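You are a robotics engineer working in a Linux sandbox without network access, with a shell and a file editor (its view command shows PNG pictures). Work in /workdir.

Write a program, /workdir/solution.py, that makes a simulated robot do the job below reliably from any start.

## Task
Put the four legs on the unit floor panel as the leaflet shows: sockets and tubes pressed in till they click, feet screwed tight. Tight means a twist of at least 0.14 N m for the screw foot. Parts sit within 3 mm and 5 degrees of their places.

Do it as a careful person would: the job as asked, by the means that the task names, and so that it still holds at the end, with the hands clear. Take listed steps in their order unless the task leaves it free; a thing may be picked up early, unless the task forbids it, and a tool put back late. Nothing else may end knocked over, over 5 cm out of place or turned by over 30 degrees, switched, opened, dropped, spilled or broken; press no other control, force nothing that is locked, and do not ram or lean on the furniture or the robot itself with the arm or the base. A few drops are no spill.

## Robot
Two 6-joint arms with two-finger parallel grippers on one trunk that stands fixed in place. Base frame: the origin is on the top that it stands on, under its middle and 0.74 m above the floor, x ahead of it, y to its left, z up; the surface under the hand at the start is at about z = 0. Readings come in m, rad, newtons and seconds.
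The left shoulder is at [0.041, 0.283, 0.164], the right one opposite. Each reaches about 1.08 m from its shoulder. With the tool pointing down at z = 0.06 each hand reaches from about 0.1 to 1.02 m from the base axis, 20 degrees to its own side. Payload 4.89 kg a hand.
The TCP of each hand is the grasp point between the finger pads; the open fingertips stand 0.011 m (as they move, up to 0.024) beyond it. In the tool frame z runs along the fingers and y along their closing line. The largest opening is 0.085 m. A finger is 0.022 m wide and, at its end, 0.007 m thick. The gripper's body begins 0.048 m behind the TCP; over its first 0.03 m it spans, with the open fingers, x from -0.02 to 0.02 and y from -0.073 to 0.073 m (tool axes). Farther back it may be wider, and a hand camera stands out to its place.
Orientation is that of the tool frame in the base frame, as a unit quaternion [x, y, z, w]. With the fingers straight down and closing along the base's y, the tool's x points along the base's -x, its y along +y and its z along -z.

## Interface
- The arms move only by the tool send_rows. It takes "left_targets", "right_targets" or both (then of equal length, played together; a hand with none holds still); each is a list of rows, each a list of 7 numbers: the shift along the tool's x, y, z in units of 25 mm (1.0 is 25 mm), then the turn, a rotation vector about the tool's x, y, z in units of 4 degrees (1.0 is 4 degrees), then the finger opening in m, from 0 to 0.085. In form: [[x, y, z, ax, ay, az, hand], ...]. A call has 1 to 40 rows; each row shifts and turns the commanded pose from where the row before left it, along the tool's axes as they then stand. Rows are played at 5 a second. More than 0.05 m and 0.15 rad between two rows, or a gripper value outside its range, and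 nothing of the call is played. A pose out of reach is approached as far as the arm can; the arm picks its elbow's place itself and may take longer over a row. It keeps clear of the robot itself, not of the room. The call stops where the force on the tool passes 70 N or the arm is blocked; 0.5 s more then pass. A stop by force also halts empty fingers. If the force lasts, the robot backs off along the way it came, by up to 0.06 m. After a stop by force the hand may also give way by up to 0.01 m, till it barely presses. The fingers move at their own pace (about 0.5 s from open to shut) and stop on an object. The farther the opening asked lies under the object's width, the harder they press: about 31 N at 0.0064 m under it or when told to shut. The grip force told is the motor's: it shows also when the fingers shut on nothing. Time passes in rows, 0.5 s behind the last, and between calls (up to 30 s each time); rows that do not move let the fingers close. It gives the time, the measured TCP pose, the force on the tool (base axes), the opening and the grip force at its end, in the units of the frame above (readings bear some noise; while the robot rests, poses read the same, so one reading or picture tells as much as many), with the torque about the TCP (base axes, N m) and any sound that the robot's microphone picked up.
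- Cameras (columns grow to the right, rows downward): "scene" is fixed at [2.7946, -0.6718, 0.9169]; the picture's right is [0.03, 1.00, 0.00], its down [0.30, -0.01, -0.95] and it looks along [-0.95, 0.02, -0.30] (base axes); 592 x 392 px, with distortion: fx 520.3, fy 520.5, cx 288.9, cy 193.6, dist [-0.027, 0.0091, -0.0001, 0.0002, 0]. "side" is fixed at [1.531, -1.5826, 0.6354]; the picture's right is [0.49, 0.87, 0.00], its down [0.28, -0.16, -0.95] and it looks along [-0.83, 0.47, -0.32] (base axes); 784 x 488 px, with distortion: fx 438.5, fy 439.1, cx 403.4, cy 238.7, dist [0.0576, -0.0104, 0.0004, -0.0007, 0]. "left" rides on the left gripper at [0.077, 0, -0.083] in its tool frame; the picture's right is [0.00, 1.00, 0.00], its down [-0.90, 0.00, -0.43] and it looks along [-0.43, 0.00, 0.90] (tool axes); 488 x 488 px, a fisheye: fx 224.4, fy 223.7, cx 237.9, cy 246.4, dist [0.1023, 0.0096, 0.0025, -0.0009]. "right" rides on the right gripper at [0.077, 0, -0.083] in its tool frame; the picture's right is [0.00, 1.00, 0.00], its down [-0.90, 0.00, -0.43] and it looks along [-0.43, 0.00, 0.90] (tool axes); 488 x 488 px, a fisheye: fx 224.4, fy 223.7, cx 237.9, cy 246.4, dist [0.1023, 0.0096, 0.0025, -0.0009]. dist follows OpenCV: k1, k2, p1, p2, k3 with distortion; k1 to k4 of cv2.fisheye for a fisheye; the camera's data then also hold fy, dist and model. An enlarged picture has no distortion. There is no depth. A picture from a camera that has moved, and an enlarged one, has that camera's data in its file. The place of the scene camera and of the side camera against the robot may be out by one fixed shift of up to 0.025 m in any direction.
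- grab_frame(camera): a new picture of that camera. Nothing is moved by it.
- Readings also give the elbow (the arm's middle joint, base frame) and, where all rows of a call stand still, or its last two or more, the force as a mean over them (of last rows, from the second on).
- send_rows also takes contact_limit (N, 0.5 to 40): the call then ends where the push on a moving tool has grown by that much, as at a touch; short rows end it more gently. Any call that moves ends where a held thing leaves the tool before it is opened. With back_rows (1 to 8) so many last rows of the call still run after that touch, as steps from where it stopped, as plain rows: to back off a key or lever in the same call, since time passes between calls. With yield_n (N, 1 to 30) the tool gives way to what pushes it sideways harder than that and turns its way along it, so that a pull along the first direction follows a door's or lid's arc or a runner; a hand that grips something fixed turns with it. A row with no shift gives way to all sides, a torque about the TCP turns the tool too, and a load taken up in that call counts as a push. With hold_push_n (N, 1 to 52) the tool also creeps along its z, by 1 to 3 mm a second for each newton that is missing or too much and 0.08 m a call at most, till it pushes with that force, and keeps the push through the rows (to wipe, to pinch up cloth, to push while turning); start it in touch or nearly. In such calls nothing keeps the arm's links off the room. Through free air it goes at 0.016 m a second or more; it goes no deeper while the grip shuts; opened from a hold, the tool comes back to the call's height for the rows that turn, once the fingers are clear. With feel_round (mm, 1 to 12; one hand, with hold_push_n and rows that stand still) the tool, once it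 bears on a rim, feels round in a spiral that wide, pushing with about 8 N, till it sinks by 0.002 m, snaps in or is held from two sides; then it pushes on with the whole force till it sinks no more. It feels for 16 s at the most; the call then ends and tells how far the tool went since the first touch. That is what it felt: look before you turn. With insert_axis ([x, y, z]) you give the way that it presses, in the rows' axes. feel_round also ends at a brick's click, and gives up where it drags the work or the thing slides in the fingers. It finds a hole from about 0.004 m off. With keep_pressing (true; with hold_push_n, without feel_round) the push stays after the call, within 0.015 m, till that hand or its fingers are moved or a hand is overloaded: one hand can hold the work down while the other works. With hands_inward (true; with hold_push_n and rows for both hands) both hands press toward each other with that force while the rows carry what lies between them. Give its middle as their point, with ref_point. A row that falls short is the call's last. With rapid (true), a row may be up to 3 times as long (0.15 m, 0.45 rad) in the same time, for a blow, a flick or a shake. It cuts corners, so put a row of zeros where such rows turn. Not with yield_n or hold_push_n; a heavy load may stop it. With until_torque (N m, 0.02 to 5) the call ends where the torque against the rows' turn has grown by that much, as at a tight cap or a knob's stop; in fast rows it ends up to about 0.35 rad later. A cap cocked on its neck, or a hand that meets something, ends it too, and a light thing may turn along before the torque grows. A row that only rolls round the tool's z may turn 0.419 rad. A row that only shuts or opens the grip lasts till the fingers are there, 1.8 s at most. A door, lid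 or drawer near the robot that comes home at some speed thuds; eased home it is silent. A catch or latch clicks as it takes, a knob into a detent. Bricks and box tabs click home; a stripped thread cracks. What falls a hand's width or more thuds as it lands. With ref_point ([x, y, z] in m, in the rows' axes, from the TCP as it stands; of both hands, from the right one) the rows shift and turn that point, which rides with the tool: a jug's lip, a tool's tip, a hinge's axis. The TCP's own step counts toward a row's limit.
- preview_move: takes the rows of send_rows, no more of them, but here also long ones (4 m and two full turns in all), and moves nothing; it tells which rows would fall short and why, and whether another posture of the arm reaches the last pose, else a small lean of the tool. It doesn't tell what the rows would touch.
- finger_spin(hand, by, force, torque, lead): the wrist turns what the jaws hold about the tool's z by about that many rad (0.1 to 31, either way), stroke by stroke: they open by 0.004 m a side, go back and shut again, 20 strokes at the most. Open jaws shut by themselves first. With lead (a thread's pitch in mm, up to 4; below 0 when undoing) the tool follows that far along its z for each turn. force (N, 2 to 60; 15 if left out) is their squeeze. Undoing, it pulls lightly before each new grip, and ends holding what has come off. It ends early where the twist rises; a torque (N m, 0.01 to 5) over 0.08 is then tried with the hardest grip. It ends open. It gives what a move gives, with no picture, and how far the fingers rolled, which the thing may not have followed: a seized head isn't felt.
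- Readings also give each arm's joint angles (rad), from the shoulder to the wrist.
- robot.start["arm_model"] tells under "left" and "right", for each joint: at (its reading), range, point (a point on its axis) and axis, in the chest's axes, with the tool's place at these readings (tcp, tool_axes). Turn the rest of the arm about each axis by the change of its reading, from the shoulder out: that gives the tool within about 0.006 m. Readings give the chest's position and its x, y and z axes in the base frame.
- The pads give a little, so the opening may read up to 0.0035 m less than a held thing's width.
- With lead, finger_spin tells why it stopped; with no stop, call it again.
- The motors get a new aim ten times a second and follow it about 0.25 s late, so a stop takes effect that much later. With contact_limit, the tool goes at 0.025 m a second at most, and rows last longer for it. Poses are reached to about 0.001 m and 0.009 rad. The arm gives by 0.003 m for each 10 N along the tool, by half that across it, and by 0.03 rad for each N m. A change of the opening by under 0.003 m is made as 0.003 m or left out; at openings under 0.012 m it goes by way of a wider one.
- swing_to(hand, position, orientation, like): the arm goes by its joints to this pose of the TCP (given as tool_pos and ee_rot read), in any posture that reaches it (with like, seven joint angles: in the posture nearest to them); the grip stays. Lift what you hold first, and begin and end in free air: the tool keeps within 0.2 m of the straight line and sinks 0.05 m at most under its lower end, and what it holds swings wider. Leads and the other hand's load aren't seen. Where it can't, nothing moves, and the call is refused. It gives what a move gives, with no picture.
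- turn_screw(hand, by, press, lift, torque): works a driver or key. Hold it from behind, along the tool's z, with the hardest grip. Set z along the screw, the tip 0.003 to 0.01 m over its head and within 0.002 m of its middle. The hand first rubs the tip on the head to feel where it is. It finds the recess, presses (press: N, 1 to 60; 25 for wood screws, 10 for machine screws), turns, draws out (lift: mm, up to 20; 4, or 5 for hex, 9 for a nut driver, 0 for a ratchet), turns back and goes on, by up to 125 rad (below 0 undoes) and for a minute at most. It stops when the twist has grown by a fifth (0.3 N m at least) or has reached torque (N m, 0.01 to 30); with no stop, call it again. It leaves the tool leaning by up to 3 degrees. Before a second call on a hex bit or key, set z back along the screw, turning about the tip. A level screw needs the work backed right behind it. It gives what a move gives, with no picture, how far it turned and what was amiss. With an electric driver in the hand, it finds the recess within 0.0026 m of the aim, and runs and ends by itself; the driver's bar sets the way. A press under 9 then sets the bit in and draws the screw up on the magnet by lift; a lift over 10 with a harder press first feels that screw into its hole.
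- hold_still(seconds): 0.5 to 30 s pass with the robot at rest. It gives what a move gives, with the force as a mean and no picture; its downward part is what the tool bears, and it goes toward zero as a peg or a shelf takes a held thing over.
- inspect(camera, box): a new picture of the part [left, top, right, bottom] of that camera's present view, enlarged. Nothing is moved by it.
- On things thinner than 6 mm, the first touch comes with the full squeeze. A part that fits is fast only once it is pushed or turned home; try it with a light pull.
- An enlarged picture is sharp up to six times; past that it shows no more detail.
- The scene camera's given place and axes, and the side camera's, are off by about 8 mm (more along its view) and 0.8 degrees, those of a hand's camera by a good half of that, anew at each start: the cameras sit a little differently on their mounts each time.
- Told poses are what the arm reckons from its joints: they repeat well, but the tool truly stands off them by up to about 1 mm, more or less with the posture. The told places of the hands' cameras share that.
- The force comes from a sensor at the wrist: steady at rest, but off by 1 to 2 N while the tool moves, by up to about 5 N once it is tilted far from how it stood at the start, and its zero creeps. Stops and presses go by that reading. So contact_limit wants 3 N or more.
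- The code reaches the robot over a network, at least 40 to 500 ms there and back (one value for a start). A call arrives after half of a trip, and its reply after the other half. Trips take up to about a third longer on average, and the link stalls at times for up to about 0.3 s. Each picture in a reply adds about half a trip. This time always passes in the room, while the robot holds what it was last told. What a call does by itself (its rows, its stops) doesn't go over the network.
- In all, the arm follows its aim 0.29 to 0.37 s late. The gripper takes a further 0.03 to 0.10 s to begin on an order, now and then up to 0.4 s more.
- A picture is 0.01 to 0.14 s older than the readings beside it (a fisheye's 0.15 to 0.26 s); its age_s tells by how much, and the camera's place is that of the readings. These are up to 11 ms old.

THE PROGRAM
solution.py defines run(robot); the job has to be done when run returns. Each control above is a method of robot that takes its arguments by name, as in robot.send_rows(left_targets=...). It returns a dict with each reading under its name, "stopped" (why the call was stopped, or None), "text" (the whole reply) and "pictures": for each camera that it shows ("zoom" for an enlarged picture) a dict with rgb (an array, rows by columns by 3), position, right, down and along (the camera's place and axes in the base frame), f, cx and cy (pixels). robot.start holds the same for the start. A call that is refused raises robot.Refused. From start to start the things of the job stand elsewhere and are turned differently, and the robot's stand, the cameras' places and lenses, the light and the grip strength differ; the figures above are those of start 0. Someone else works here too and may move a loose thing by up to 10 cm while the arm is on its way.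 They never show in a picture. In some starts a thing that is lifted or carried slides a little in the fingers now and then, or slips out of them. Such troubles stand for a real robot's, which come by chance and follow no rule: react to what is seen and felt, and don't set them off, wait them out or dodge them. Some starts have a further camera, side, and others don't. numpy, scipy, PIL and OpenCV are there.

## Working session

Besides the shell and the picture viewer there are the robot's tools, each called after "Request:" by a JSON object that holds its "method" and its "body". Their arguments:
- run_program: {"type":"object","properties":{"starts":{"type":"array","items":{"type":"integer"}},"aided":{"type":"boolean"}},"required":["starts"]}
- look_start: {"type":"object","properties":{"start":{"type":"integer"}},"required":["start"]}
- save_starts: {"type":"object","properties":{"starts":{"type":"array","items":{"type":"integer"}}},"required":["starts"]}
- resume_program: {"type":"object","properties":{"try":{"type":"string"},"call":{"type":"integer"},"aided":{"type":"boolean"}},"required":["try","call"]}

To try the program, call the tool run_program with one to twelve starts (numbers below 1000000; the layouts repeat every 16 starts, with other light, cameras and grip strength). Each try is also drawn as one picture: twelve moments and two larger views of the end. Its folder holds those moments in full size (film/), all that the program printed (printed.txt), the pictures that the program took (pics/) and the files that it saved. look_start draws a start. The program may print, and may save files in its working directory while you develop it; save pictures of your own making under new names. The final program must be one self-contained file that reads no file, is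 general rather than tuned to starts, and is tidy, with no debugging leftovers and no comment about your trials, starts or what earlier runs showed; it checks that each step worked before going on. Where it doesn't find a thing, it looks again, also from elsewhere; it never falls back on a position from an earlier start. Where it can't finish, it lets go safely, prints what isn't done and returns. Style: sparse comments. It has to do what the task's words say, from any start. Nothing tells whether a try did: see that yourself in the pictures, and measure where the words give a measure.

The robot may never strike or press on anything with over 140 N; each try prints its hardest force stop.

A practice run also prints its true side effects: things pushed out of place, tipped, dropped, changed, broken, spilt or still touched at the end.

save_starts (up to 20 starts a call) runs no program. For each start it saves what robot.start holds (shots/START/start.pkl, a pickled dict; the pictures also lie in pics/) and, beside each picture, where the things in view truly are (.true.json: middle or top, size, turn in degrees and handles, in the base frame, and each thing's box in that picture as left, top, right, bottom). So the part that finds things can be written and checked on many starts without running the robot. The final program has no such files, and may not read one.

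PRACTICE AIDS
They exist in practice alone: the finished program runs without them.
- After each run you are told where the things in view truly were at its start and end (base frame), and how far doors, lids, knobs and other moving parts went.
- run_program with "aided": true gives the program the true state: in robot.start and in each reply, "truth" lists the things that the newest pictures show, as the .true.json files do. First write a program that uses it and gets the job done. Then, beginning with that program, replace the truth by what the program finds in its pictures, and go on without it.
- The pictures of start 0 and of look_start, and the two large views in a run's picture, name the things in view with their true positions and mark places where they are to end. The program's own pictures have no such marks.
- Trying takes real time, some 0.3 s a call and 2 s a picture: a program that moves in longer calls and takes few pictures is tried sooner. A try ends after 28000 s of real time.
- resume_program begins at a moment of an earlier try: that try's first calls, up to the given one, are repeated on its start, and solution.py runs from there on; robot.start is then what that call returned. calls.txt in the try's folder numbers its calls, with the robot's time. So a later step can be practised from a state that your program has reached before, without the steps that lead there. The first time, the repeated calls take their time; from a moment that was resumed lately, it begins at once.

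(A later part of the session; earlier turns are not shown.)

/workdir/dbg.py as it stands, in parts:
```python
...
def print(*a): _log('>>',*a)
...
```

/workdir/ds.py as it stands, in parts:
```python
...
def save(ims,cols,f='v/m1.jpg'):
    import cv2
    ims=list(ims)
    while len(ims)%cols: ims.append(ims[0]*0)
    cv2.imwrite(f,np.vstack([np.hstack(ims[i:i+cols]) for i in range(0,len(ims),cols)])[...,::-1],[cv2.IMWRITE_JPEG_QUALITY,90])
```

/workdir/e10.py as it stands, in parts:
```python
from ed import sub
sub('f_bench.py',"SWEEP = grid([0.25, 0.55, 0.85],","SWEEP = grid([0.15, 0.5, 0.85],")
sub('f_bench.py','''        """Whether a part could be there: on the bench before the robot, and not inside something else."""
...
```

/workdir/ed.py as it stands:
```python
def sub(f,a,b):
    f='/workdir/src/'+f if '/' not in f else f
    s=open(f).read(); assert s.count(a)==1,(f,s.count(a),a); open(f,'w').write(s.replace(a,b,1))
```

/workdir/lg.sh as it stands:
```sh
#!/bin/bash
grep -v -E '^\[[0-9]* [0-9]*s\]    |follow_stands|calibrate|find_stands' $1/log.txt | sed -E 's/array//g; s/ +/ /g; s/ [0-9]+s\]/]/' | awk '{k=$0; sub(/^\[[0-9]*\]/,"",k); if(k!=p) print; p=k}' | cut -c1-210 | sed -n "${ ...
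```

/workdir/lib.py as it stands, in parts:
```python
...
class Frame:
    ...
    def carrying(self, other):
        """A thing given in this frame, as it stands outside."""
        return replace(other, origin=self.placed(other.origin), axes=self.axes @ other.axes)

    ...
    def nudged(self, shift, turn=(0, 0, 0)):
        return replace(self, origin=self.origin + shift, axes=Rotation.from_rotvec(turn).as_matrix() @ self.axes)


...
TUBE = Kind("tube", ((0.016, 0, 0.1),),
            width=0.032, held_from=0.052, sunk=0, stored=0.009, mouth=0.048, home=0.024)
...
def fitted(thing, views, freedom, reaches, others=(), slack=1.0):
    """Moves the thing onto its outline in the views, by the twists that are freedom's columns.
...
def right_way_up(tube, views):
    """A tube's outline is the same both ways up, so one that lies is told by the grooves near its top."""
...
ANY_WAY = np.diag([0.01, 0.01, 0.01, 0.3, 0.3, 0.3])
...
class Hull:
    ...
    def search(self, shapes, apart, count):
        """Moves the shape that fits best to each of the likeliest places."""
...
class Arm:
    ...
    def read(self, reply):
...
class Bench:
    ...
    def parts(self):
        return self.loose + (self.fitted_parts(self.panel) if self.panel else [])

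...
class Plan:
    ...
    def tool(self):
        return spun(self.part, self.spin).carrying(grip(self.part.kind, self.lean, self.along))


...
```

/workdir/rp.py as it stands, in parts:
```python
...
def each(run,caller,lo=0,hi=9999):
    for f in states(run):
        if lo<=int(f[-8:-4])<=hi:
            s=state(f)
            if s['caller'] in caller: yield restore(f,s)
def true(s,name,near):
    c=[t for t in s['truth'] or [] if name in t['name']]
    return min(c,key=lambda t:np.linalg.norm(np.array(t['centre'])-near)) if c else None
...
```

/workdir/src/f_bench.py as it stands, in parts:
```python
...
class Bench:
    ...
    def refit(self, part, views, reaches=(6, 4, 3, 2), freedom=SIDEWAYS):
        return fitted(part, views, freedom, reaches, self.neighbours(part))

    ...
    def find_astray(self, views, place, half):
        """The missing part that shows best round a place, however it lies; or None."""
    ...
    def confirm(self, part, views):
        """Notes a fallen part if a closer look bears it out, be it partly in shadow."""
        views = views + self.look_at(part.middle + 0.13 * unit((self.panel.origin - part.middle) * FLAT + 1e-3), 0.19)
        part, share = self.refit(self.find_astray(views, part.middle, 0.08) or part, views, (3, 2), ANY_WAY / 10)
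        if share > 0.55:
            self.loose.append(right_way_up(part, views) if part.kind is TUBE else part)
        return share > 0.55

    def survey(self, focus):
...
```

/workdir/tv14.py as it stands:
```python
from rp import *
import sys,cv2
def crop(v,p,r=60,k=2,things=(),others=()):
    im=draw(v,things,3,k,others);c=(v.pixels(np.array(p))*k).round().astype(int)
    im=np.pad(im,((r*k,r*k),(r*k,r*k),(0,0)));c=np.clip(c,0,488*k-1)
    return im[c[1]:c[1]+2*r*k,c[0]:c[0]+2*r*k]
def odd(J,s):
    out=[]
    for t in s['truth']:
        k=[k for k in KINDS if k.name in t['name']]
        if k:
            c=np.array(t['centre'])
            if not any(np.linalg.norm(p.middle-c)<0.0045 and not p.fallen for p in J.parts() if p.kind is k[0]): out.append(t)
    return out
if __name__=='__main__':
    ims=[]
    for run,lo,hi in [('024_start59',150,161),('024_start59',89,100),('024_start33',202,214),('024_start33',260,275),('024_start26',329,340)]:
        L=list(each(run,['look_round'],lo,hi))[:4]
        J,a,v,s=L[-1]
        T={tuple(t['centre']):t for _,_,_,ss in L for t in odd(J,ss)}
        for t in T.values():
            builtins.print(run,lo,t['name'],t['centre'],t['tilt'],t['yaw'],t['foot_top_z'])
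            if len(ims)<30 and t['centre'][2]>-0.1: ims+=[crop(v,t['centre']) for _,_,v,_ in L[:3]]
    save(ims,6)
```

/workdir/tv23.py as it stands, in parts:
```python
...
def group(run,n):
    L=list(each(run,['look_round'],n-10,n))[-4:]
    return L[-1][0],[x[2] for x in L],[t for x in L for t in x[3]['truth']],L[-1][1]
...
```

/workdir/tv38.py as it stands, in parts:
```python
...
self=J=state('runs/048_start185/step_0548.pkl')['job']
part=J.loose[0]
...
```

Request:
{"method": "resume_program", "body": {"try": "048_start176", "call": 315, "aided": true}}

```text
start 176: the program ran to its end; ended at 1133 s after 115 calls; force stops 0; side effects: none; picture: runs/051_start176/film.png
truly, at the start (base frame, m): unit floor panel middle [0.522, -0.13, 0.009], turned 129.0 degrees; leg socket middle [0.732, -0.463, 0.032], turned 126.0 degrees; leg tube middle [0.886, -0.353, 0.059], turned 126.0 degrees; screw foot middle [0.293, -0.011, 0.037], turned 135.0 degrees; leg socket middle [0.673, -0.382, 0.032], turned 126.0 degrees; leg tube middle [0.428, 0.124, 0.059], turned 135.0 degrees; screw foot middle [0.223, 0.06, 0.037], turned 135.0 degrees; leg socket middle [0.806, -0.41, 0.032], turned 126.0 degrees; leg tube middle [0.828, -0.271, 0.059], turned 126.0 degrees; screw foot middle [0.359, 0.054, 0.037], turned 135.0 degrees; leg socket middle [0.748, -0.328, 0.032], turned 126.0 degrees; leg tube middle [0.357, 0.194, 0.059], turned 135.0 degrees; screw foot middle [0.288, 0.125, 0.037], turned 135.0 degrees; unit floor leaflet middle [0.298, -0.334, 0.133], turned 142.0 degrees; unit floor parts board middle [0.329, 0.095, 0.023], turned 135.0 degrees
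truly, at the end (base frame, m): unit floor panel middle [0.522, -0.128, 0.009], turned 129.0 degrees; leg socket middle [0.505, -0.259, 0.027], turned 141.0 degrees; leg tube middle [0.505, -0.259, 0.074], turned 141.0 degrees; screw foot middle [0.293, -0.011, 0.037], turned 135.0 degrees; leg socket middle [0.391, -0.119, 0.027], turned 156.0 degrees; leg tube middle [0.538, 0.001, 0.074], turned 135.0 degrees; screw foot middle [0.652, -0.138, 0.128], turned 73.0 degrees; leg socket middle [0.652, -0.138, 0.027], turned 156.0 degrees; leg tube middle [0.652, -0.138, 0.074], turned 141.0 degrees; screw foot middle [0.359, 0.054, 0.037], turned 135.0 degrees; leg socket middle [0.538, 0.001, 0.027], turned 156.0 degrees; leg tube middle [0.391, -0.119, 0.074], turned 166.0 degrees; screw foot middle [0.288, 0.125, 0.037], turned 135.0 degrees
truly, parts that move: brown spares box tuck flap turns from 90 (shut) to 0 (open) degrees: -0 at the start, -0 to -0 on the way, -0 at the end; brown spares box left lid wing turns from 90 (shut) to 0 (open) degrees: 0 at the start, 0 to 0 on the way, 0 at the end; brown spares box left back ear turns from 90 (shut) to 0 (open) degrees: 0 at the start, 0 to 0 on the way, 0 at the end; brown spares box left inner wall turns from 90 (shut) to 0 (open) degrees: 0 at the start, 0 to 0 on the way, 0 at the end
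[430 1132s] >> done
[430 1132s] end
```

```bash
cd /workdir && ./lg.sh runs/051_start176 1 40
```

```text
[318] survey [0.2239 0.0592 0. ]
[330] find_astray 4 [0.22 0.06] [0, 0, 1] ('foot', ([-0.005, 0.286, 0.024]), ([ 0., 0., -1.]), 187, 'err [-0. 0.8 0.5] tilt 180')
[343] find_astray 8 [-0.01 0.29] [0, 0, 1] ('foot', ([-0.005, 0.285, 0.024]), ([-0.03, 0.05, -1. ]), 428, 'err [-0.1 0.5 -0.1] tilt 180')
[343] pick foot [-0.0051 0.2854 0.024 ] left spin 180 lean 120 hole 0 cost 2.57
[354] lay [ 0.5225 -0.1281 0.0435] [ 0.77 -0.64 0. ]
[362] survey [ 0.4977 -0.1072 0. ]
[374] find_astray 4 [ 0.5 -0.11] [0, 0, 1] ('foot', ([ 0.507, -0.119, 0.036]), ([ 0.66, -0.59, 0.47]), 87, 'err [ 0. 1.6 -1.4] tilt 63')
[386] find_astray 8 [ 0.51 -0.12] [0, 0, 1] ('foot', ([ 0.507, -0.119, 0.037]), ([ 0.66, -0.58, 0.47]), 215, 'err [-0.2 1.8 -0.4] tilt 63')
[386] pick foot [ 0.5067 -0.1193 0.0367] left spin 0 lean 45 hole 0 cost 1.78
[396] hold err [-0.1 -0.5 -0.4] tilt 2 
[402] slide 0 [ 0.299 -0.3331 0. ]
[430] >> done
[430] end
```

```bash
cd /workdir && awk -F'[][ ]' '$2>=419 && $2<=504' runs/050_start177/log.txt | grep -v follow_stands | cut -c1-220; awk -F'[][ ]' '$2>=531' runs/050_start177/log.txt | cut -c1-220
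```

```text
[419 1018s] find_astray 8 [0.5  0.13] [0, 1, 0] None
[419 1018s] pick tube [0.5023 0.1347 0.0145] left spin 0 lean 45 hole 1 cost 3.22
[424 1040s]    l cont=6 p=[0.5262 0.1548 0.0317] F=[0.1 1.2 0.6] Tz=0.06 w=0.0432 the force on the tool changed by as  
[429 1050s] hold err [ 0.4  1.2 -1.1] tilt 3 
[431 1056s]    l cont=5 p=[0.4897 0.0486 0.1291] F=[-1.1 -1.6  1.7] Tz=0.12 w=0.0324 the force on the tool changed by as  
[432 1058s]    l hold=8 p=[0.4892 0.0484 0.1288] F=[-1.  -0.8  7.6] Tz=0.11 w=0.032  
[433 1075s]    l hold=8 feel=4 p=[0.4934 0.0483 0.1247] F=[0.5 4.6 8.6] Tz=0.11 w=0.032  ['left : [0.004, -0.0001, -0.0042]']
[434 1078s]    l hold=24 p=[0.494  0.0484 0.1215] F=[ 2.7  4.3 20.8] Tz=0.21 w=0.032  
[435 1080s]    l hold=32 p=[0.4948 0.0488 0.1054] F=[ 3.7  7.3 21.1] Tz=0.24 w=0.032  
[448 1094s] >> the tube doesn't go in
[449 1097s]    l cont=10 p=[0.4896 0.0491 0.2506] F=[-1.1 -1.   0.2] Tz=0.12 w=0.032  
[449 1097s] survey [0.4896 0.0491 0.    ]
[464 1125s] hold err [ -1.3  -0.7 -22. ] tilt 10 
[466 1134s]    l cont=5 p=[0.4897 0.0489 0.1074] F=[-0.8 -1.   2.2] Tz=0.14 w=0.032 the force on the tool changed by as  
[467 1136s]    l hold=24 p=[0.4904 0.0493 0.104 ] F=[ 2.8  4.  20.7] Tz=0.21 w=0.0317  
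[468 1138s]    l hold=32 p=[0.4918 0.0494 0.0937] F=[ 3.9  4.5 28.7] Tz=0.16 w=0.031  
[481 1153s] >> the tube doesn't go in
[482 1156s]    l cont=10 p=[0.4896 0.048  0.2497] F=[-0.8 -1.3  0.1] Tz=0.14 w=0.031  
[482 1156s] survey [0.4896 0.048  0.    ]
[497 1183s] hold err [ -5.2   0.2 -33.9] tilt 23 
[499 1193s]    l cont=5 p=[0.4883 0.0486 0.0953] F=[-0.6 -1.   1.9] Tz=0.18 w=0.031  
[500 1196s] lay [0.5023 0.1347 0.0145] [0.76 0.65 0.03]
[502 1204s]    l cont=4 p=[0.5211 0.1496 0.0548] F=[ 0.1  0.4 -1.3] Tz=0.01 w=0.031 the force on the tool changed by as  
[504 1206s] >> the tube doesn't go in
[531 1265s] find_astray 8 [0.52 0.16] [0, 1, 0] ('tube', array([0.519, 0.156, 0.015]), array([ 0.73,  0.69, -0.  ]), 465, 'err [-1.5  0.1 -0.1] tilt 90')
[531 1265s] pick tube [0.5194 0.156  0.0149] left spin 0 lean 60 hole 1 cost 3.61
[536 1288s]    l cont=6 p=[0.5379 0.174  0.0315] F=[0.9 0.5 0.1] Tz=-0.02 w=0.0436 the force on the tool changed by as  
[542 1298s] hold err [-0.3  1.   0.3] tilt 1 
[544 1305s]    l cont=5 p=[0.4899 0.0442 0.1238] F=[-1.  -0.5  1.6] Tz=0.02 w=0.032 the force on the tool changed by as  
[545 1307s]    l hold=8 p=[0.4897 0.0442 0.1237] F=[-1.2 -0.3  6.7] Tz=0.01 w=0.032  
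[546 1314s]    l hold=8 feel=4 p=[0.4894 0.0454 0.101 ] F=[-1.6 -1.4  2.8] Tz=0.13 w=0.032 it sank and bears again, or is held  ['left : [-0.0004, 0.0013, -0.0226]']
[547 1317s]    l hold=24 p=[0.4899 0.0455 0.0989] F=[ 2.3 -0.4 23.4] Tz=0.04 w=0.032  ['heard: snap']
[551 1325s]    l cont=10 p=[0.4307 0.0316 0.1748] F=[-1.3 -1.1  0.3] Tz=0.08 w=0.076  
[553 1332s] >> done
[553 1332s] end
```

```bash
cd /workdir && cat > tv39.py <<'E'
from tv14 import *
import sys
ims=[]
for run in sys.argv[1:]:
  for J,arm,view,s in each(run,['hover']):
    if not arm.held or not J.plan.part.fallen: continue
    part, (x, y, _) = arm.tool.carrying(arm.held), arm.tool.axes.T
    t=true(s,part.kind.name,part.middle)
    if t is None: continue
    c=np.array(t['centre'])
    freedom = [np.r_[0.02 * part.axes[:, 2], 0, 0, 0], np.r_[0.002 * y, 0, 0, 0]]
    freedom += [np.r_[0.01 * x, 0, 0, 0], np.r_[0, 0, 0, 0.1 * y]]
    guesses = [part.nudged(-share * part.length * part.axes[:, 2]) for share in (0, 0.15, 0.3,-0.15,-0.3)]
    finds = [fitted(guess, [view], np.array(freedom).T, (10, 6, 4, 3), J.parts(), slack=2) for guess in guesses]
    f=max(finds,key=lambda f:np.nan_to_num(f[1]))
    builtins.print(run,s['n'],part.kind.name,round(np.degrees(J.plan.lean)),'before',((part.middle-c)*1000).round(1),'tilt',t['tilt'],'| after',((f[0].middle-c)*1000).round(1),'tilt',np.degrees(np.arccos(f[0].axes[2,2])).round(1),np.round([f[1] for f in finds],2))
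    if len(ims)<12: ims.append(crop(view,part.middle,110,1,[f[0]],J.parts()))
save(ims,6)
E
python3 tv39.py 050_start177 051_start176 049_start185 $(cd runs; ls -d 04[5-8]_*)
```

```text
050_start177 429 tube 45 before [ 0.4  1.2 -1.1] tilt 3 | after [ 1.8 -0.9 -0.2] tilt 4.2 [0.88 0.49 0.45 0.46 0.55]
050_start177 464 tube 45 before [ -1.3  -0.7 -22. ] tilt 10 | after [ 2.6 -0.4 -1.4] tilt 8.0 [0.41 0.32 0.29 0.94 0.94]
050_start177 497 tube 45 before [ -5.2   0.2 -33.9] tilt 23 | after [-2.7 -0.5 -3.4] tilt 13.7 [0.27 0.23 0.21 0.58 0.72]
050_start177 542 tube 60 before [-0.3  1.   0.3] tilt 1 | after [0.4 0.3 0.6] tilt 0.5 [0.94 0.63 0.53 0.59 0.53]
051_start176 396 foot 45 before [-0.1 -0.5 -0.4] tilt 2 | after [ 5.1 -4.1 -1.8] tilt 0.2 [0.88 0.65 0.21 0.88 0.3 ]
049_start185 607 foot -45 before [0.9 0.1 0.9] tilt 1 | after [ 0.4 -0.   1. ] tilt 0.2 [0.97 0.97 0.97 1.   1.  ]
045_start160 223 socket -60 before [0.3 1.2 1.3] tilt 1 | after [ 1.2 -0.9 -0.1] tilt 2.6 [1.   1.   1.   0.75 0.73]
045_start171 204 tube 0 before [ 0.1 -0.2 -1.9] tilt 0 | after [ 0.9 -0.2  1.9] tilt 0.3 [1.   0.97 0.81 1.   0.94]
046_start164 119 socket 0 before [-0.1 -0.   0.5] tilt 1 | after [0.5 0.4 0.2] tilt 0.5 [0.95 0.95 0.95 0.95 0.95]
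046_start167 198 tube 0 before [ 0.7 -0.4 -2.1] tilt 0 | after [ 0.4 -0.4 16.4] tilt 0.5 [0.96 0.97 0.63 1.   0.92]
046_start169 342 foot -35 before [-0.9 -0.   0.8] tilt 3 | after [-0.8  0.1  0.8] tilt 0.2 [0.92 0.92 0.95 0.92 0.95]
048_start176 179 socket 0 before [0.5 0.  0.4] tilt 0 | after [0.4 1.  0.2] tilt 0.5 [1. 1. 1. 1. 1.]
048_start176 281 tube 60 before [-0.6  0.4 -0.6] tilt 1 | after [ 1.6  1.2 -0.4] tilt 0.5 [1.   0.43 0.41 0.7  0.61]
048_start177 135 socket 0 before [ 1.  -0.1  0. ] tilt 0 | after [ 1.6 -0.3  0.1] tilt 0.4 [0.96 0.96 0.96 0.96 0.96]
048_start177 291 socket 45 before [-0.2 -0.3  1.2] tilt 1 | after [-1.6 -0.4 -0.1] tilt 1.0 [0.89 0.89 0.28 0.11 0.  ]
048_start180 136 socket 0 before [-0.2  0.4  0. ] tilt 0 | after [ 1.1  0.1 -0.1] tilt 1.6 [0.96 0.96 0.96 0.96 0.96]
048_start180 235 tube 0 before [-0.9  0.  -2.6] tilt 0 | after [-0.3 -0.9 12.3] tilt 1.1 [0.9  0.91 0.79 0.89 0.85]
048_start180 284 tube 0 before [-0.5 -0.6 -2.1] tilt 1 | after [-0.2 -1.8 -1.4] tilt 0.6 [1.   1.   0.84 1.   0.94]
048_start180 444 foot 35 before [-0.4 -0.1 -0.4] tilt 0 | after [ 2.3 -3.1 -0.6] tilt 3.6 [0.85 0.23 0.22 0.85 0.61]
048_start182 119 socket 0 before [ 0.8  0.3 -1.4] tilt 1 | after [ 2.3  1.3 -1.6] tilt 0.4 [0.98 0.98 0.98 0.98 0.98]
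048_start182 289 tube 0 before [-0.3  0.6 -3. ] tilt 0 | after [0.9 0.9 0.4] tilt 0.5 [1.   1.   0.74 1.   0.94]
048_start182 337 foot -15 before [0.1 0.6 1.9] tilt 3 | after [0.7 0.3 0.1] tilt 5.9 [0.95 0.98 0.96 0.98 0.95]
048_start182 440 foot -45 before [-0.   0.3 -1.4] tilt 0 | after [-1.1  0.6  0.9] tilt 0.9 [1. 1. 1. 1. 1.]
048_start182 488 foot 0 before [-0.9 -0.6  4.3] tilt 0 | after [-0.6 -0.2 -0.2] tilt 2.9 [0.96 0.94 0.94 0.53 0.44]
048_start185 154 socket 0 before [-0.3  0.  -0.4] tilt 0 | after [ 0.1 -0.  -0.4] tilt 1.0 [1. 1. 1. 1. 1.]
048_start185 224 tube 0 before [ 0.4  0.3 -1.3] tilt 0 | after [-1.2 -0.   5.8] tilt 5.0 [0.72 0.06 0.35 0.65 0.67]
048_start185 257 tube 0 before [-0.1  0.7 -1.4] tilt 0 | after [-0.1  0.7 12.8] tilt 0.0 [0.97 0.97 0.95 0.97 1.  ]
048_start185 340 tube 15 before [ 0.8  0.3 -0.6] tilt 0 | after [0.8 0.  0.8] tilt 1.1 [1.   1.   0.84 1.   0.76]
048_start185 392 foot 0 before [-0.8  0.7  0.9] tilt 0 | after [-2.7  0.3  2.8] tilt 2.2 [0.91 0.91 0.8  0.91 0.44]
048_start185 530 foot -15 before [ 0.2 -0.4  0.6] tilt 0 | after [-0.2 -0.2  1.7] tilt 2.8 [0.97 0.97 0.98 0.97 0.59]
048_start189 136 socket 0 before [ 0.6  0.8 -1. ] tilt 0 | after [ 1.5  1.4 -1.5] tilt 0.3 [0.96 0.96 0.96 0.96 0.96]
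048_start189 259 tube 45 before [ 1.  -0.7 -0.2] tilt 2 | after [ 0.9 -1.2  0.7] tilt 1.4 [1.   0.5  0.45 0.75 0.69]
048_start189 279 tube 45 before [ 1.4 -1.  -0.5] tilt 1 | after [ 1.9 -1.9 -0.3] tilt 2.5 [0.99 0.56 0.5  0.75 0.65]
048_start189 347 tube 0 before [ 0.1  0.2 -2.1] tilt 1 | after [-0.2  0.6  3.2] tilt 2.2 [0.92 0.92 0.78 1.   0.94]
048_start189 411 foot -60 before [-0.  -0.1 -0.1] tilt 1 | after [2.6 0.7 1.3] tilt 3.7 [0.95 0.95 0.95 0.98 0.47]
048_start191 263 socket 0 before [ 2.4  0.  -0.7] tilt 0 | after [ 0.9  1.4 -0.2] tilt 0.3 [0.98 0.98 0.98 0.98 0.98]
048_start191 335 socket 0 before [ 0.3 -0.  -0.5] tilt 1 | after [ 0.5  0.4 -0.5] tilt 0.2 [1. 1. 1. 1. 1.]
048_start191 388 tube -35 before [-0.7 -0.5 -0.7] tilt 0 | after [-1.1  0.  -2.4] tilt 0.3 [nan nan nan nan nan]
048_start191 492 tube 0 before [ 0.3 -0.  -2. ] tilt 0 | after [0.4 1.6 9.1] tilt 1.4 [0.88 0.88 0.75 0.91 0.91]
048_start191 528 foot -25 before [-0.4 -0.2  0.2] tilt 0 | after [-0.6  1.5  2.8] tilt 0.6 [0.92 0.93 0.95 0.95 0.98]
048_start191 580 foot 0 before [-0.1  0.6 -0.2] tilt 0 | after [1.1 1.6 0.3] tilt 2.4 [0.87 0.87 0.85 0.87 0.57]
048_start191 649 foot 60 before [-0.7 -1.4 -1.6] tilt 2 | after [ 1.1 -1.3 -0.2] tilt 4.5 [0.74 0.27 0.19 0.71 0.31]
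```

```bash
cd /workdir && cat > e12.py <<'E'
from ed import sub
sub('f_bench.py','''        part, share = self.refit(self.find_astray(views, part.middle, 0.08) or part, views, (3, 2), ANY_WAY / 10)
        if share > 0.55:
            self.loose.append(right_way_up(part, views) if part.kind is TUBE else part)
        return share > 0.55
''','''        refitted, share = self.refit(part, views, freedom=ANY_WAY)
        part = self.find_astray(views, part.middle, 0.08) or (refitted if share > 0.55 else None)
        if part:
            self.loose.append(right_way_up(part, views) if part.kind is TUBE else part)
        return bool(part)
''')
E
python3 e12.py; ./mk.sh dbg - h7.py
```

```text
1681
```

Request:
{"method": "run_program", "body": {"starts": [178,179,181,183,184,186], "aided": true}}

```text
start 178: the program ran to its end; ended at 1169 s after 514 calls; force stops 0; side effects: none; picture: runs/052_start178/film.png
truly, at the start (base frame, m): unit floor panel middle [0.502, -0.163, 0.009], turned 147.0 degrees; leg socket middle [0.731, -0.441, 0.032], turned 132.0 degrees; leg tube middle [0.871, -0.313, 0.059], turned 132.0 degrees; screw foot middle [0.293, -0.011, 0.037], turned 135.0 degrees; leg socket middle [0.664, -0.367, 0.032], turned 132.0 degrees; leg tube middle [0.428, 0.124, 0.059], turned 135.0 degrees; screw foot middle [0.223, 0.06, 0.037], turned 135.0 degrees; leg socket middle [0.799, -0.379, 0.032], turned 132.0 degrees; leg tube middle [0.804, -0.239, 0.059], turned 132.0 degrees; screw foot middle [0.359, 0.054, 0.037], turned 135.0 degrees; leg socket middle [0.732, -0.305, 0.032], turned 132.0 degrees; leg tube middle [0.357, 0.194, 0.059], turned 135.0 degrees; screw foot middle [0.288, 0.125, 0.037], turned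 135.0 degrees; unit floor parts board middle [0.771, -0.337, 0.013], turned 132.0 degrees; unit floor parts board middle [0.329, 0.095, 0.023], turned 135.0 degrees; unit floor leaflet middle [0.332, -0.453, 0.133], turned 133.0 degrees
truly, at the end (base frame, m): unit floor panel middle [0.502, -0.163, 0.009], turned 146.0 degrees; leg socket middle [0.524, -0.293, 0.027], turned 145.0 degrees; leg tube middle [0.524, -0.293, 0.074], turned 132.0 degrees; screw foot middle [0.374, -0.193, 0.128], turned 137.0 degrees; leg socket middle [0.374, -0.193, 0.027], turned 161.0 degrees; leg tube middle [0.479, -0.035, 0.074], turned -130.0 degrees; screw foot middle [0.524, -0.293, 0.128], turned 46.0 degrees; leg socket middle [0.629, -0.134, 0.027], turned 117.0 degrees; leg tube middle [0.629, -0.134, 0.074], turned 147.0 degrees; screw foot middle [0.629, -0.134, 0.128], turned 153.0 degrees; leg socket middle [0.479, -0.035, 0.027], turned 105.0 degrees; leg tube middle [0.374, -0.193, 0.074], turned 59.0 degrees; screw foot middle [0.479, -0.035, 0.128], turned 120.0 degrees
truly, parts that move: brown spares box left lid wing turns from 90 (shut) to 0 (open) degrees: 0 at the start, 0 to 0 on the way, 0 at the end; brown spares box tuck flap turns from 90 (shut) to 0 (open) degrees: -0 at the start, -0 to -0 on the way, -0 at the end
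[125 281s] >> PANEL [ 0.0232 -0.0135  0.    ]
[129 287s] >> the panel doesn't show where it was
[174 370s] >> the socket has left
[258 560s] >> PANEL [0.0441 0.0676 0.    ]
[265 589s] >> the panel doesn't show where it was
[298 659s] >> the tube has left
[350 783s] >> the foot has left
[413 923s] >> the foot has left
[462 1043s] >> PANEL [-0.0619  0.0124  0.    ]
[469 1072s] >> the panel doesn't show where it was
[514 1169s] >> done
[514 1169s] end

start 179: the program ran to its end; ended at 1170 s after 421 calls; force stops 0; side effects: none; picture: runs/052_start179/film.png
truly, at the start (base frame, m): unit floor panel middle [0.512, -0.099, 0.009], turned 137.0 degrees; leg socket middle [0.735, -0.37, 0.032], turned 137.0 degrees; leg tube middle [0.866, -0.231, 0.059], turned 137.0 degrees; screw foot middle [0.293, 0.06, 0.037], turned 135.0 degrees; leg socket middle [0.663, -0.301, 0.032], turned 137.0 degrees; leg tube middle [0.428, 0.194, 0.059], turned 135.0 degrees; screw foot middle [0.223, 0.131, 0.037], turned 135.0 degrees; leg socket middle [0.799, -0.303, 0.032], turned 137.0 degrees; leg tube middle [0.793, -0.163, 0.059], turned 137.0 degrees; screw foot middle [0.359, 0.125, 0.037], turned 135.0 degrees; leg socket middle [0.726, -0.234, 0.032], turned 137.0 degrees; leg tube middle [0.357, 0.265, 0.059], turned 135.0 degrees; screw foot middle [0.288, 0.196, 0.037], turned 135.0 degrees; unit floor leaflet middle [0.301, -0.331, 0.133], turned 120.0 degrees; unit floor parts board middle [0.768, -0.263, 0.013], turned 137.0 degrees
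truly, at the end (base frame, m): unit floor panel middle [0.513, -0.098, 0.009], turned 137.0 degrees; leg socket middle [0.513, -0.23, 0.027], turned 138.0 degrees; leg tube middle [0.513, -0.23, 0.074], turned -10.0 degrees; screw foot middle [0.382, -0.106, 0.128], turned 120.0 degrees; leg socket middle [0.382, -0.106, 0.027], turned 167.0 degrees; leg tube middle [0.512, 0.032, 0.074], turned 119.0 degrees; screw foot middle [0.513, -0.23, 0.128], turned -66.0 degrees; leg socket middle [0.643, -0.091, 0.027], turned 152.0 degrees; leg tube middle [0.643, -0.091, 0.074], turned 138.0 degrees; screw foot middle [0.643, -0.091, 0.128], turned 150.0 degrees; leg socket middle [0.512, 0.032, 0.027], turned 165.0 degrees; leg tube middle [0.382, -0.106, 0.074], turned 91.0 degrees; screw foot middle [0.512, 0.032, 0.128], turned 104.0 degrees
truly, parts that move: brown spares box left lid wing turns from 90 (shut) to 0 (open) degrees: 0 at the start, 0 to 0 on the way, 0 at the end; brown spares box tuck flap turns from 90 (shut) to 0 (open) degrees: -0 at the start, -0 to -0 on the way, -0 at the end
[195 511s] >> the tube has left
[287 790s] >> the foot has left
[351 964s] >> the foot has left
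[421 1170s] >> done
[421 1170s] end

start 181: the program ran to its end; ended at 1222 s after 516 calls; force stops 0; side effects: uf tube3 on the floor; picture: runs/052_start181/film.png
truly, at the start (base frame, m): unit floor panel middle [0.508, -0.095, 0.009], turned 140.0 degrees; leg socket middle [0.732, -0.378, 0.032], turned 135.0 degrees; leg tube middle [0.867, -0.244, 0.059], turned 135.0 degrees; screw foot middle [0.293, 0.06, 0.037], turned 135.0 degrees; leg socket middle [0.662, -0.307, 0.032], turned 135.0 degrees; leg tube middle [0.428, 0.194, 0.059], turned 135.0 degrees; screw foot middle [0.223, 0.131, 0.037], turned 135.0 degrees; leg socket middle [0.797, -0.313, 0.032], turned 135.0 degrees; leg tube middle [0.796, -0.173, 0.059], turned 135.0 degrees; screw foot middle [0.359, 0.125, 0.037], turned 135.0 degrees; leg socket middle [0.727, -0.242, 0.032], turned 135.0 degrees; leg tube middle [0.357, 0.265, 0.059], turned 135.0 degrees; screw foot middle [0.288, 0.196, 0.037], turned 135.0 degrees; unit floor leaflet middle [0.306, -0.366, 0.133], turned 121.0 degrees; unit floor parts board middle [0.768, -0.272, 0.013], turned 135.0 degrees
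truly, at the end (base frame, m): unit floor panel middle [0.508, -0.095, 0.009], turned 140.0 degrees; leg socket middle [0.516, -0.226, 0.027], turned 43.0 degrees; leg tube middle [0.867, -0.244, 0.059], turned 135.0 degrees; screw foot middle [0.293, 0.06, 0.037], turned 135.0 degrees; leg socket middle [0.378, -0.111, 0.027], turned 135.0 degrees; leg tube middle [0.428, 0.194, 0.059], turned 135.0 degrees; screw foot middle [0.223, 0.131, 0.037], turned 135.0 degrees; leg socket middle [0.638, -0.081, 0.027], turned 150.0 degrees; leg tube middle [0.796, -0.173, 0.059], turned 135.0 degrees; screw foot middle [0.359, 0.125, 0.037], turned 135.0 degrees; leg socket middle [0.5, 0.035, 0.027], turned 135.0 degrees; leg tube middle [0.342, 0.315, -0.725], turned 81.0 degrees; screw foot middle [0.288, 0.196, 0.037], turned 135.0 degrees
truly, parts that move: brown spares box left lid wing turns from 90 (shut) to 0 (open) degrees: 0 at the start, 0 to 0 on the way, 0 at the end; brown spares box tuck flap turns from 90 (shut) to 0 (open) degrees: -0 at the start, -0 to -0 on the way, -0 at the end
[129 282s] >> the socket has left
[183 412s] >> the tube has left
[515 1221s] >> nowhere to be seen: tube
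[516 1222s] >> ['legs without their tube: 4', 'legs without their foot: 4', 'feet not tight: 4']
[516 1222s] end

start 183: the program ran to its end; ended at 935 s after 418 calls; force stops 0; side effects: none; picture: runs/052_start183/film.png
truly, at the start (base frame, m): unit floor panel middle [0.559, -0.057, 0.009], turned 139.0 degrees; leg socket middle [0.733, -0.37, 0.032], turned 138.0 degrees; leg tube middle [0.861, -0.229, 0.059], turned 138.0 degrees; screw foot middle [0.293, 0.06, 0.037], turned 135.0 degrees; leg socket middle [0.659, -0.302, 0.032], turned 138.0 degrees; leg tube middle [0.428, 0.194, 0.059], turned 135.0 degrees; screw foot middle [0.223, 0.131, 0.037], turned 135.0 degrees; leg socket middle [0.795, -0.302, 0.032], turned 138.0 degrees; leg tube middle [0.787, -0.162, 0.059], turned 138.0 degrees; screw foot middle [0.359, 0.125, 0.037], turned 135.0 degrees; leg socket middle [0.721, -0.234, 0.032], turned 138.0 degrees; leg tube middle [0.357, 0.265, 0.059], turned 135.0 degrees; screw foot middle [0.288, 0.196, 0.037], turned 135.0 degrees; unit floor parts board middle [0.763, -0.262, 0.013], turned 138.0 degrees; unit floor leaflet middle [0.289, -0.32, 0.133], turned 126.0 degrees; unit floor parts board middle [0.329, 0.166, 0.023], turned 135.0 degrees
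truly, at the end (base frame, m): unit floor panel middle [0.559, -0.053, 0.009], turned 139.0 degrees; leg socket middle [0.564, -0.184, 0.027], turned 136.0 degrees; leg tube middle [0.688, -0.041, 0.074], turned 168.0 degrees; screw foot middle [0.564, -0.184, 0.128], turned 165.0 degrees; leg socket middle [0.428, -0.066, 0.027], turned 137.0 degrees; leg tube middle [0.428, -0.066, 0.074], turned -104.0 degrees; screw foot middle [0.428, -0.066, 0.128], turned 135.0 degrees; leg socket middle [0.688, -0.041, 0.027], turned 151.0 degrees; leg tube middle [0.564, -0.184, 0.074], turned 123.0 degrees; screw foot middle [0.688, -0.041, 0.128], turned 135.0 degrees; leg socket middle [0.553, 0.077, 0.027], turned 155.0 degrees; leg tube middle [0.553, 0.077, 0.074], turned 128.0 degrees; screw foot middle [0.553, 0.077, 0.128], turned 136.0 degrees
truly, parts that move: brown spares box left lid wing turns from 90 (shut) to 0 (open) degrees: 0 at the start, 0 to 0 on the way, 0 at the end; brown spares box tuck flap turns from 90 (shut) to 0 (open) degrees: -0 at the start, -0 to -0 on the way, -0 at the end
[82 177s] >> the socket has left
[180 397s] >> the tube has left
[230 522s] >> the tube has left
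[313 713s] >> the foot has left
[390 882s] >> PANEL [0.0194 0.0083 0.    ]
[397 892s] >> the panel doesn't show where it was
[418 935s] >> done
[418 935s] end

start 184: the program ran to its end; ended at 1340 s after 555 calls; force stops 0; side effects: none; picture: runs/052_start184/film.png
truly, at the start (base frame, m): unit floor panel middle [0.543, -0.056, 0.009], turned 134.0 degrees; leg socket middle [0.742, -0.381, 0.032], turned 138.0 degrees; leg tube middle [0.87, -0.24, 0.059], turned 138.0 degrees; screw foot middle [0.31, 0.046, 0.037], turned 133.0 degrees; leg socket middle [0.668, -0.314, 0.032], turned 138.0 degrees; leg tube middle [0.448, 0.176, 0.059], turned 133.0 degrees; screw foot middle [0.242, 0.118, 0.037], turned 133.0 degrees; leg socket middle [0.804, -0.313, 0.032], turned 138.0 degrees; leg tube middle [0.795, -0.173, 0.059], turned 138.0 degrees; screw foot middle [0.377, 0.109, 0.037], turned 133.0 degrees; leg socket middle [0.73, -0.246, 0.032], turned 138.0 degrees; leg tube middle [0.379, 0.249, 0.059], turned 133.0 degrees; screw foot middle [0.308, 0.181, 0.037], turned 133.0 degrees; unit floor leaflet middle [0.254, -0.283, 0.133], turned 140.0 degrees; unit floor parts board middle [0.348, 0.151, 0.023], turned 133.0 degrees
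truly, at the end (base frame, m): unit floor panel middle [0.545, -0.053, 0.009], turned 134.0 degrees; leg socket middle [0.538, -0.184, 0.027], turned 78.0 degrees; leg tube middle [0.675, -0.052, 0.074], turned 167.0 degrees; screw foot middle [0.538, -0.184, 0.128], turned 113.0 degrees; leg socket middle [0.413, -0.055, 0.027], turned 137.0 degrees; leg tube middle [0.413, -0.055, 0.074], turned 98.0 degrees; screw foot middle [0.413, -0.055, 0.128], turned 118.0 degrees; leg socket middle [0.675, -0.052, 0.027], turned 148.0 degrees; leg tube middle [0.538, -0.184, 0.074], turned 128.0 degrees; screw foot middle [0.675, -0.052, 0.128], turned 138.0 degrees; leg socket middle [0.55, 0.077, 0.027], turned 150.0 degrees; leg tube middle [0.55, 0.077, 0.074], turned 119.0 degrees; screw foot middle [0.55, 0.077, 0.128], turned 30.0 degrees
[83 185s] >> the socket has left
[152 352s] >> the socket has left
[204 484s] >> the socket has left
[256 615s] >> the tube has left
[321 774s] >> the tube has left
[410 974s] >> the foot has left
[462 1103s] >> the foot has left
[512 1229s] >> the foot has left
[555 1340s] >> done
[555 1340s] end

start 186: the program ran to its end; ended at 958 s after 415 calls; force stops 0; side effects: none; picture: runs/052_start186/film.png
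truly, at the start (base frame, m): unit floor panel middle [0.56, 0.16, 0.009], turned 135.0 degrees; leg socket middle [0.734, -0.158, 0.032], turned 135.0 degrees; leg tube middle [0.869, -0.025, 0.059], turned 135.0 degrees; screw foot middle [0.293, 0.272, 0.037], turned 135.0 degrees; leg socket middle [0.663, -0.087, 0.032], turned 135.0 degrees; leg tube middle [0.428, 0.407, 0.059], turned 135.0 degrees; screw foot middle [0.223, 0.343, 0.037], turned 135.0 degrees; leg socket middle [0.799, -0.094, 0.032], turned 135.0 degrees; leg tube middle [0.799, 0.046, 0.059], turned 135.0 degrees; screw foot middle [0.359, 0.337, 0.037], turned 135.0 degrees; leg socket middle [0.729, -0.022, 0.032], turned 135.0 degrees; leg tube middle [0.357, 0.477, 0.059], turned 135.0 degrees; screw foot middle [0.288, 0.408, 0.037], turned 135.0 degrees; unit floor leaflet middle [0.328, -0.1, 0.133], turned 150.0 degrees; unit floor parts board middle [0.329, 0.378, 0.023], turned 135.0 degrees; unit floor parts board middle [0.77, -0.052, 0.013], turned 135.0 degrees
truly, at the end (base frame, m): unit floor panel middle [0.559, 0.161, 0.009], turned 134.0 degrees; leg socket middle [0.554, 0.03, 0.027], turned 137.0 degrees; leg tube middle [0.69, 0.163, 0.074], turned 158.0 degrees; screw foot middle [0.554, 0.03, 0.128], turned 104.0 degrees; leg socket middle [0.564, 0.291, 0.027], turned -160.0 degrees; leg tube middle [0.564, 0.291, 0.074], turned 119.0 degrees; screw foot middle [0.428, 0.158, 0.128], turned 104.0 degrees; leg socket middle [0.428, 0.158, 0.027], turned 163.0 degrees; leg tube middle [0.554, 0.03, 0.074], turned 105.0 degrees; screw foot middle [0.69, 0.163, 0.128], turned 120.0 degrees; leg socket middle [0.69, 0.163, 0.027], turned 147.0 degrees; leg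 tube middle [0.428, 0.158, 0.074], turned 75.0 degrees; screw foot middle [0.564, 0.291, 0.128], turned 104.0 degrees
truly, parts that move: brown spares box left lid wing turns from 90 (shut) to 0 (open) degrees: 0 at the start, 0 to 0 on the way, 0 at the end; brown spares box tuck flap turns from 90 (shut) to 0 (open) degrees: -0 at the start, -0 to -0 on the way, -0 at the end
[97 210s] >> PANEL [0.0613 0.0054 0.    ]
[100 215s] >> the panel doesn't show where it was
[178 386s] >> the tube has left
[244 546s] >> the tube has left
[308 699s] >> the foot has left
[357 817s] >> the foot has left
[415 958s] >> done
[415 958s] end
```

```bash
cd /workdir; grep -h -E 'DROP' runs/052_*/log.txt | wc -l; grep -h -E 'left the (left|right) hand|nudge|go in|met some|isn.t|didn.t' runs/052_*/log.txt | cut -c1-150; grep -E -B2 -A3 'DROP tube' runs/052_start181/log.txt | cut -c1-200
```

```text
25
[172 387s]    l hold=24 p=[ 0.5236 -0.2216  0.0496] F=[-4.7  0.1 24.6] Tz=0.06 w=0.0416  ['heard: snap']
[174 390s] pick tube [0.355 0.267 0.059] left spin 0 lean -0 hole 1 cost 0.15
[182 409s] >> DROP tube [0.4216 0.1986 0.2084]
[183 412s]    l  p=[0.4509 0.1562 0.2343] F=[ 0.1  0.1 -0.2] Tz=-0.03 w=0.0517  ['heard: thud']
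[183 412s] >> the tube has left
[184 413s]    l  p=[0.4509 0.1558 0.2342] F=[-0.1  0.6 -0.1] Tz=-0.02 w=0.0736  ['heard: thud, thud']
```

View /workdir/runs/052_start181/film.png

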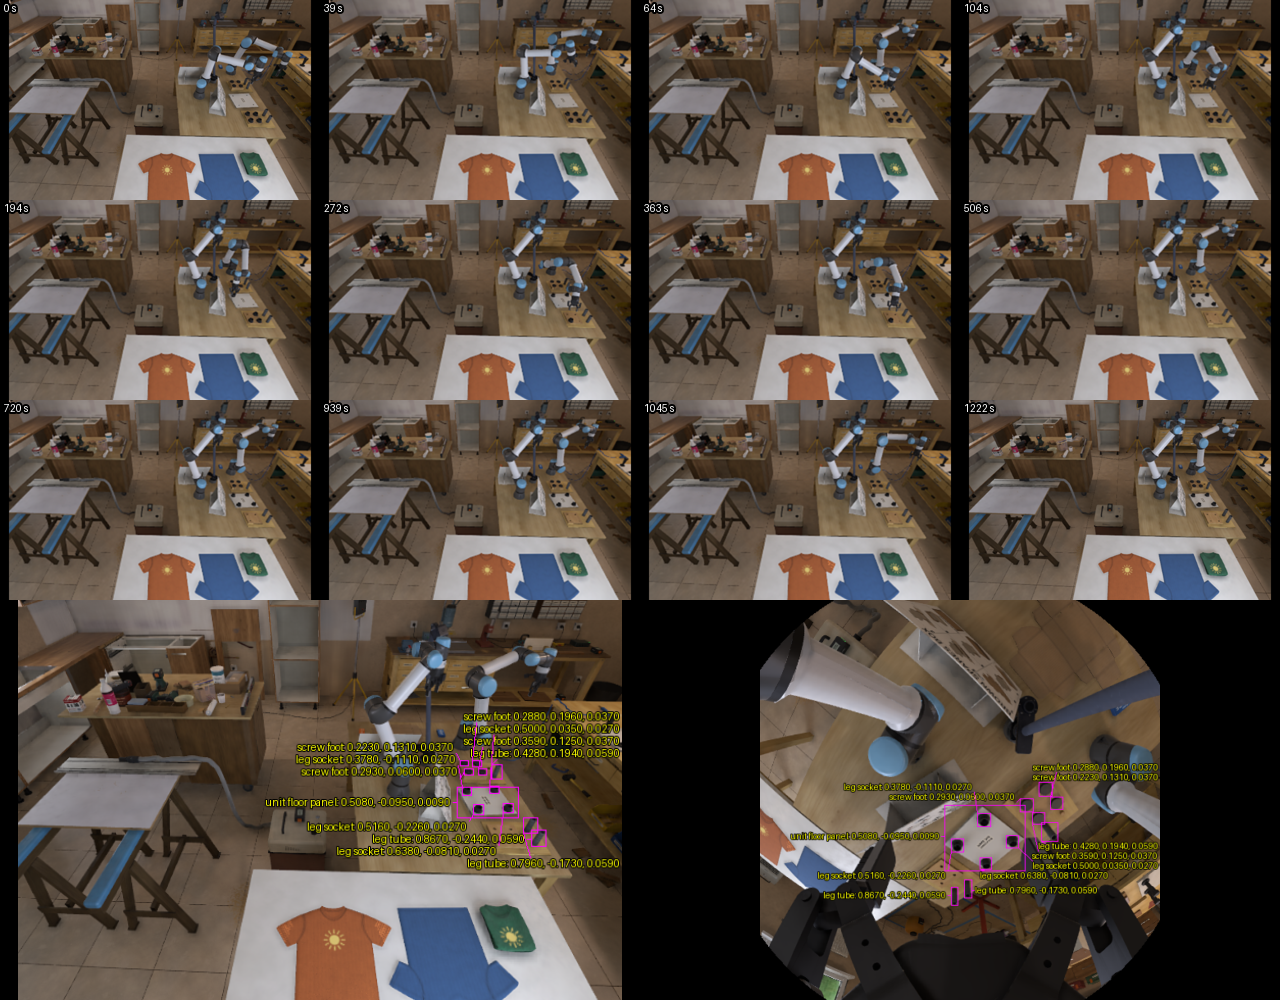

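```bash
cd /workdir && cat > st2.py <<'E'
import glob,re,numpy as np
rows=[]
for f in sorted(glob.glob('runs/*/log.txt')):
    L=open(f).read().splitlines()
    idx=[i for i,l in enumerate(L) if 'DROP' in l or re.search(r'has left the (left|right) hand',l)]
    for i,j in zip(idx,idx[1:]+[len(L)]):
        l=L[i];nums=lambda s:[float(x) for x in re.findall(r'-?\d+\.\d*',s)]
        kind=re.search(r'socket|tube|foot',l).group(0)
        real='DROP' not in l
        p=nums(l.split('DROP')[1]) if not real else None
        if real:
            q=[x for x in L[max(i-3,0):i] if ' p=[' in x]
            p=nums(q[-1].split('p=[')[1].split(']')[0]) if q else [np.nan]*3
        found=[x for x in L[i:j] if 'find_astray' in x and "('"+kind in x]
        lost=any('nowhere' in x for x in L[i:j])
        e=nums(found[0].split("('"+kind)[1])[:3] if found else [np.nan]*3
        rows.append((f.split('/')[1],kind,real,p,e,lost))
for k in 'socket','tube','foot':
    R=[r for r in rows if r[1]==k]
    for lo,hi in (0,.11),(.11,.15),(.15,.2),(.2,.5):
        S=[r for r in R if lo<=r[3][2]<hi]
        d=[np.hypot(r[3][0]-r[4][0],r[3][1]-r[4][1]) for r in S if not np.isnan(r[4][0])]
        print(k,lo,hi,len(S),'lost',sum(r[5] for r in S),'dist',np.round(np.percentile(d,[50,90]),3) if d else '')
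print()
for r in rows:
    if r[5] or r[2]: print(r)
E
python3 st2.py
```

```text
socket 0 0.11 27 lost 0 dist [0.017 0.025]
socket 0.11 0.15 7 lost 0 dist [0.043 0.053]
socket 0.15 0.2 0 lost 0 dist 
socket 0.2 0.5 0 lost 0 dist 
tube 0 0.11 2 lost 1 dist [0.018 0.031]
tube 0.11 0.15 21 lost 0 dist [0.018 0.089]
tube 0.15 0.2 18 lost 1 dist [0.042 0.09 ]
tube 0.2 0.5 3 lost 1 dist [0.057 0.069]
foot 0 0.11 6 lost 0 dist [0.004 0.017]
foot 0.11 0.15 7 lost 0 dist [0.002 0.053]
foot 0.15 0.2 10 lost 0 dist [0.008 0.04 ]
foot 0.2 0.5 17 lost 1 dist [0.024 0.15 ]

('033_start152', 'socket', True, [0.4134, -0.0599, 0.1294], [0.443, -0.091, 0.038], False)
('037_start149', 'socket', True, [0.5194, 0.0083, 0.1266], [0.551, -0.028, 0.037], False)
('037_start149', 'tube', False, [0.6984, -0.1239, 0.1551], [nan, nan, nan], True)
('038_start153', 'socket', True, [0.651, -0.1035, 0.1125], [0.696, -0.142, 0.043], False)
('044_start154', 'foot', True, [0.3856, 0.1873, 0.2517], [0.359, 0.186, 0.017], False)
('045_start160', 'socket', True, [0.6038, -0.3174, 0.1303], [0.601, -0.274, 0.025], False)
('045_start171', 'tube', True, [0.8721, -0.5155, 0.1643], [0.881, -0.555, 0.057], False)
('046_start164', 'socket', True, [0.6698, -0.304, 0.1001], [0.672, -0.304, 0.032], False)
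('046_start167', 'tube', True, [0.5091, 0.1199, 0.1801], [0.478, 0.148, 0.057], False)
('046_start169', 'foot', True, [0.4611, 0.2709, 0.2487], [0.487, 0.155, 0.041], False)
('048_start176', 'foot', False, [0.2232, 0.06, 0.3627], [nan, nan, nan], True)
('048_start177', 'socket', True, [0.7142, -0.2208, 0.103], [0.717, -0.222, 0.031], False)
('048_start177', 'tube', True, [0.5289, 0.1554, 0.0811], [0.502, 0.134, 0.014], True)
('048_start185', 'tube', True, [0.4215, 0.3999, 0.232], [0.397, 0.434, 0.057], False)
('048_start185', 'foot', True, [0.4882, 0.0434, 0.252], [0.488, 0.043, 0.036], False)
('048_start191', 'socket', True, [0.7161, -0.0168, 0.0997], [0.717, -0.015, 0.031], False)
('052_start181', 'tube', False, [0.4216, 0.1986, 0.2084], [nan, nan, nan], True)
```

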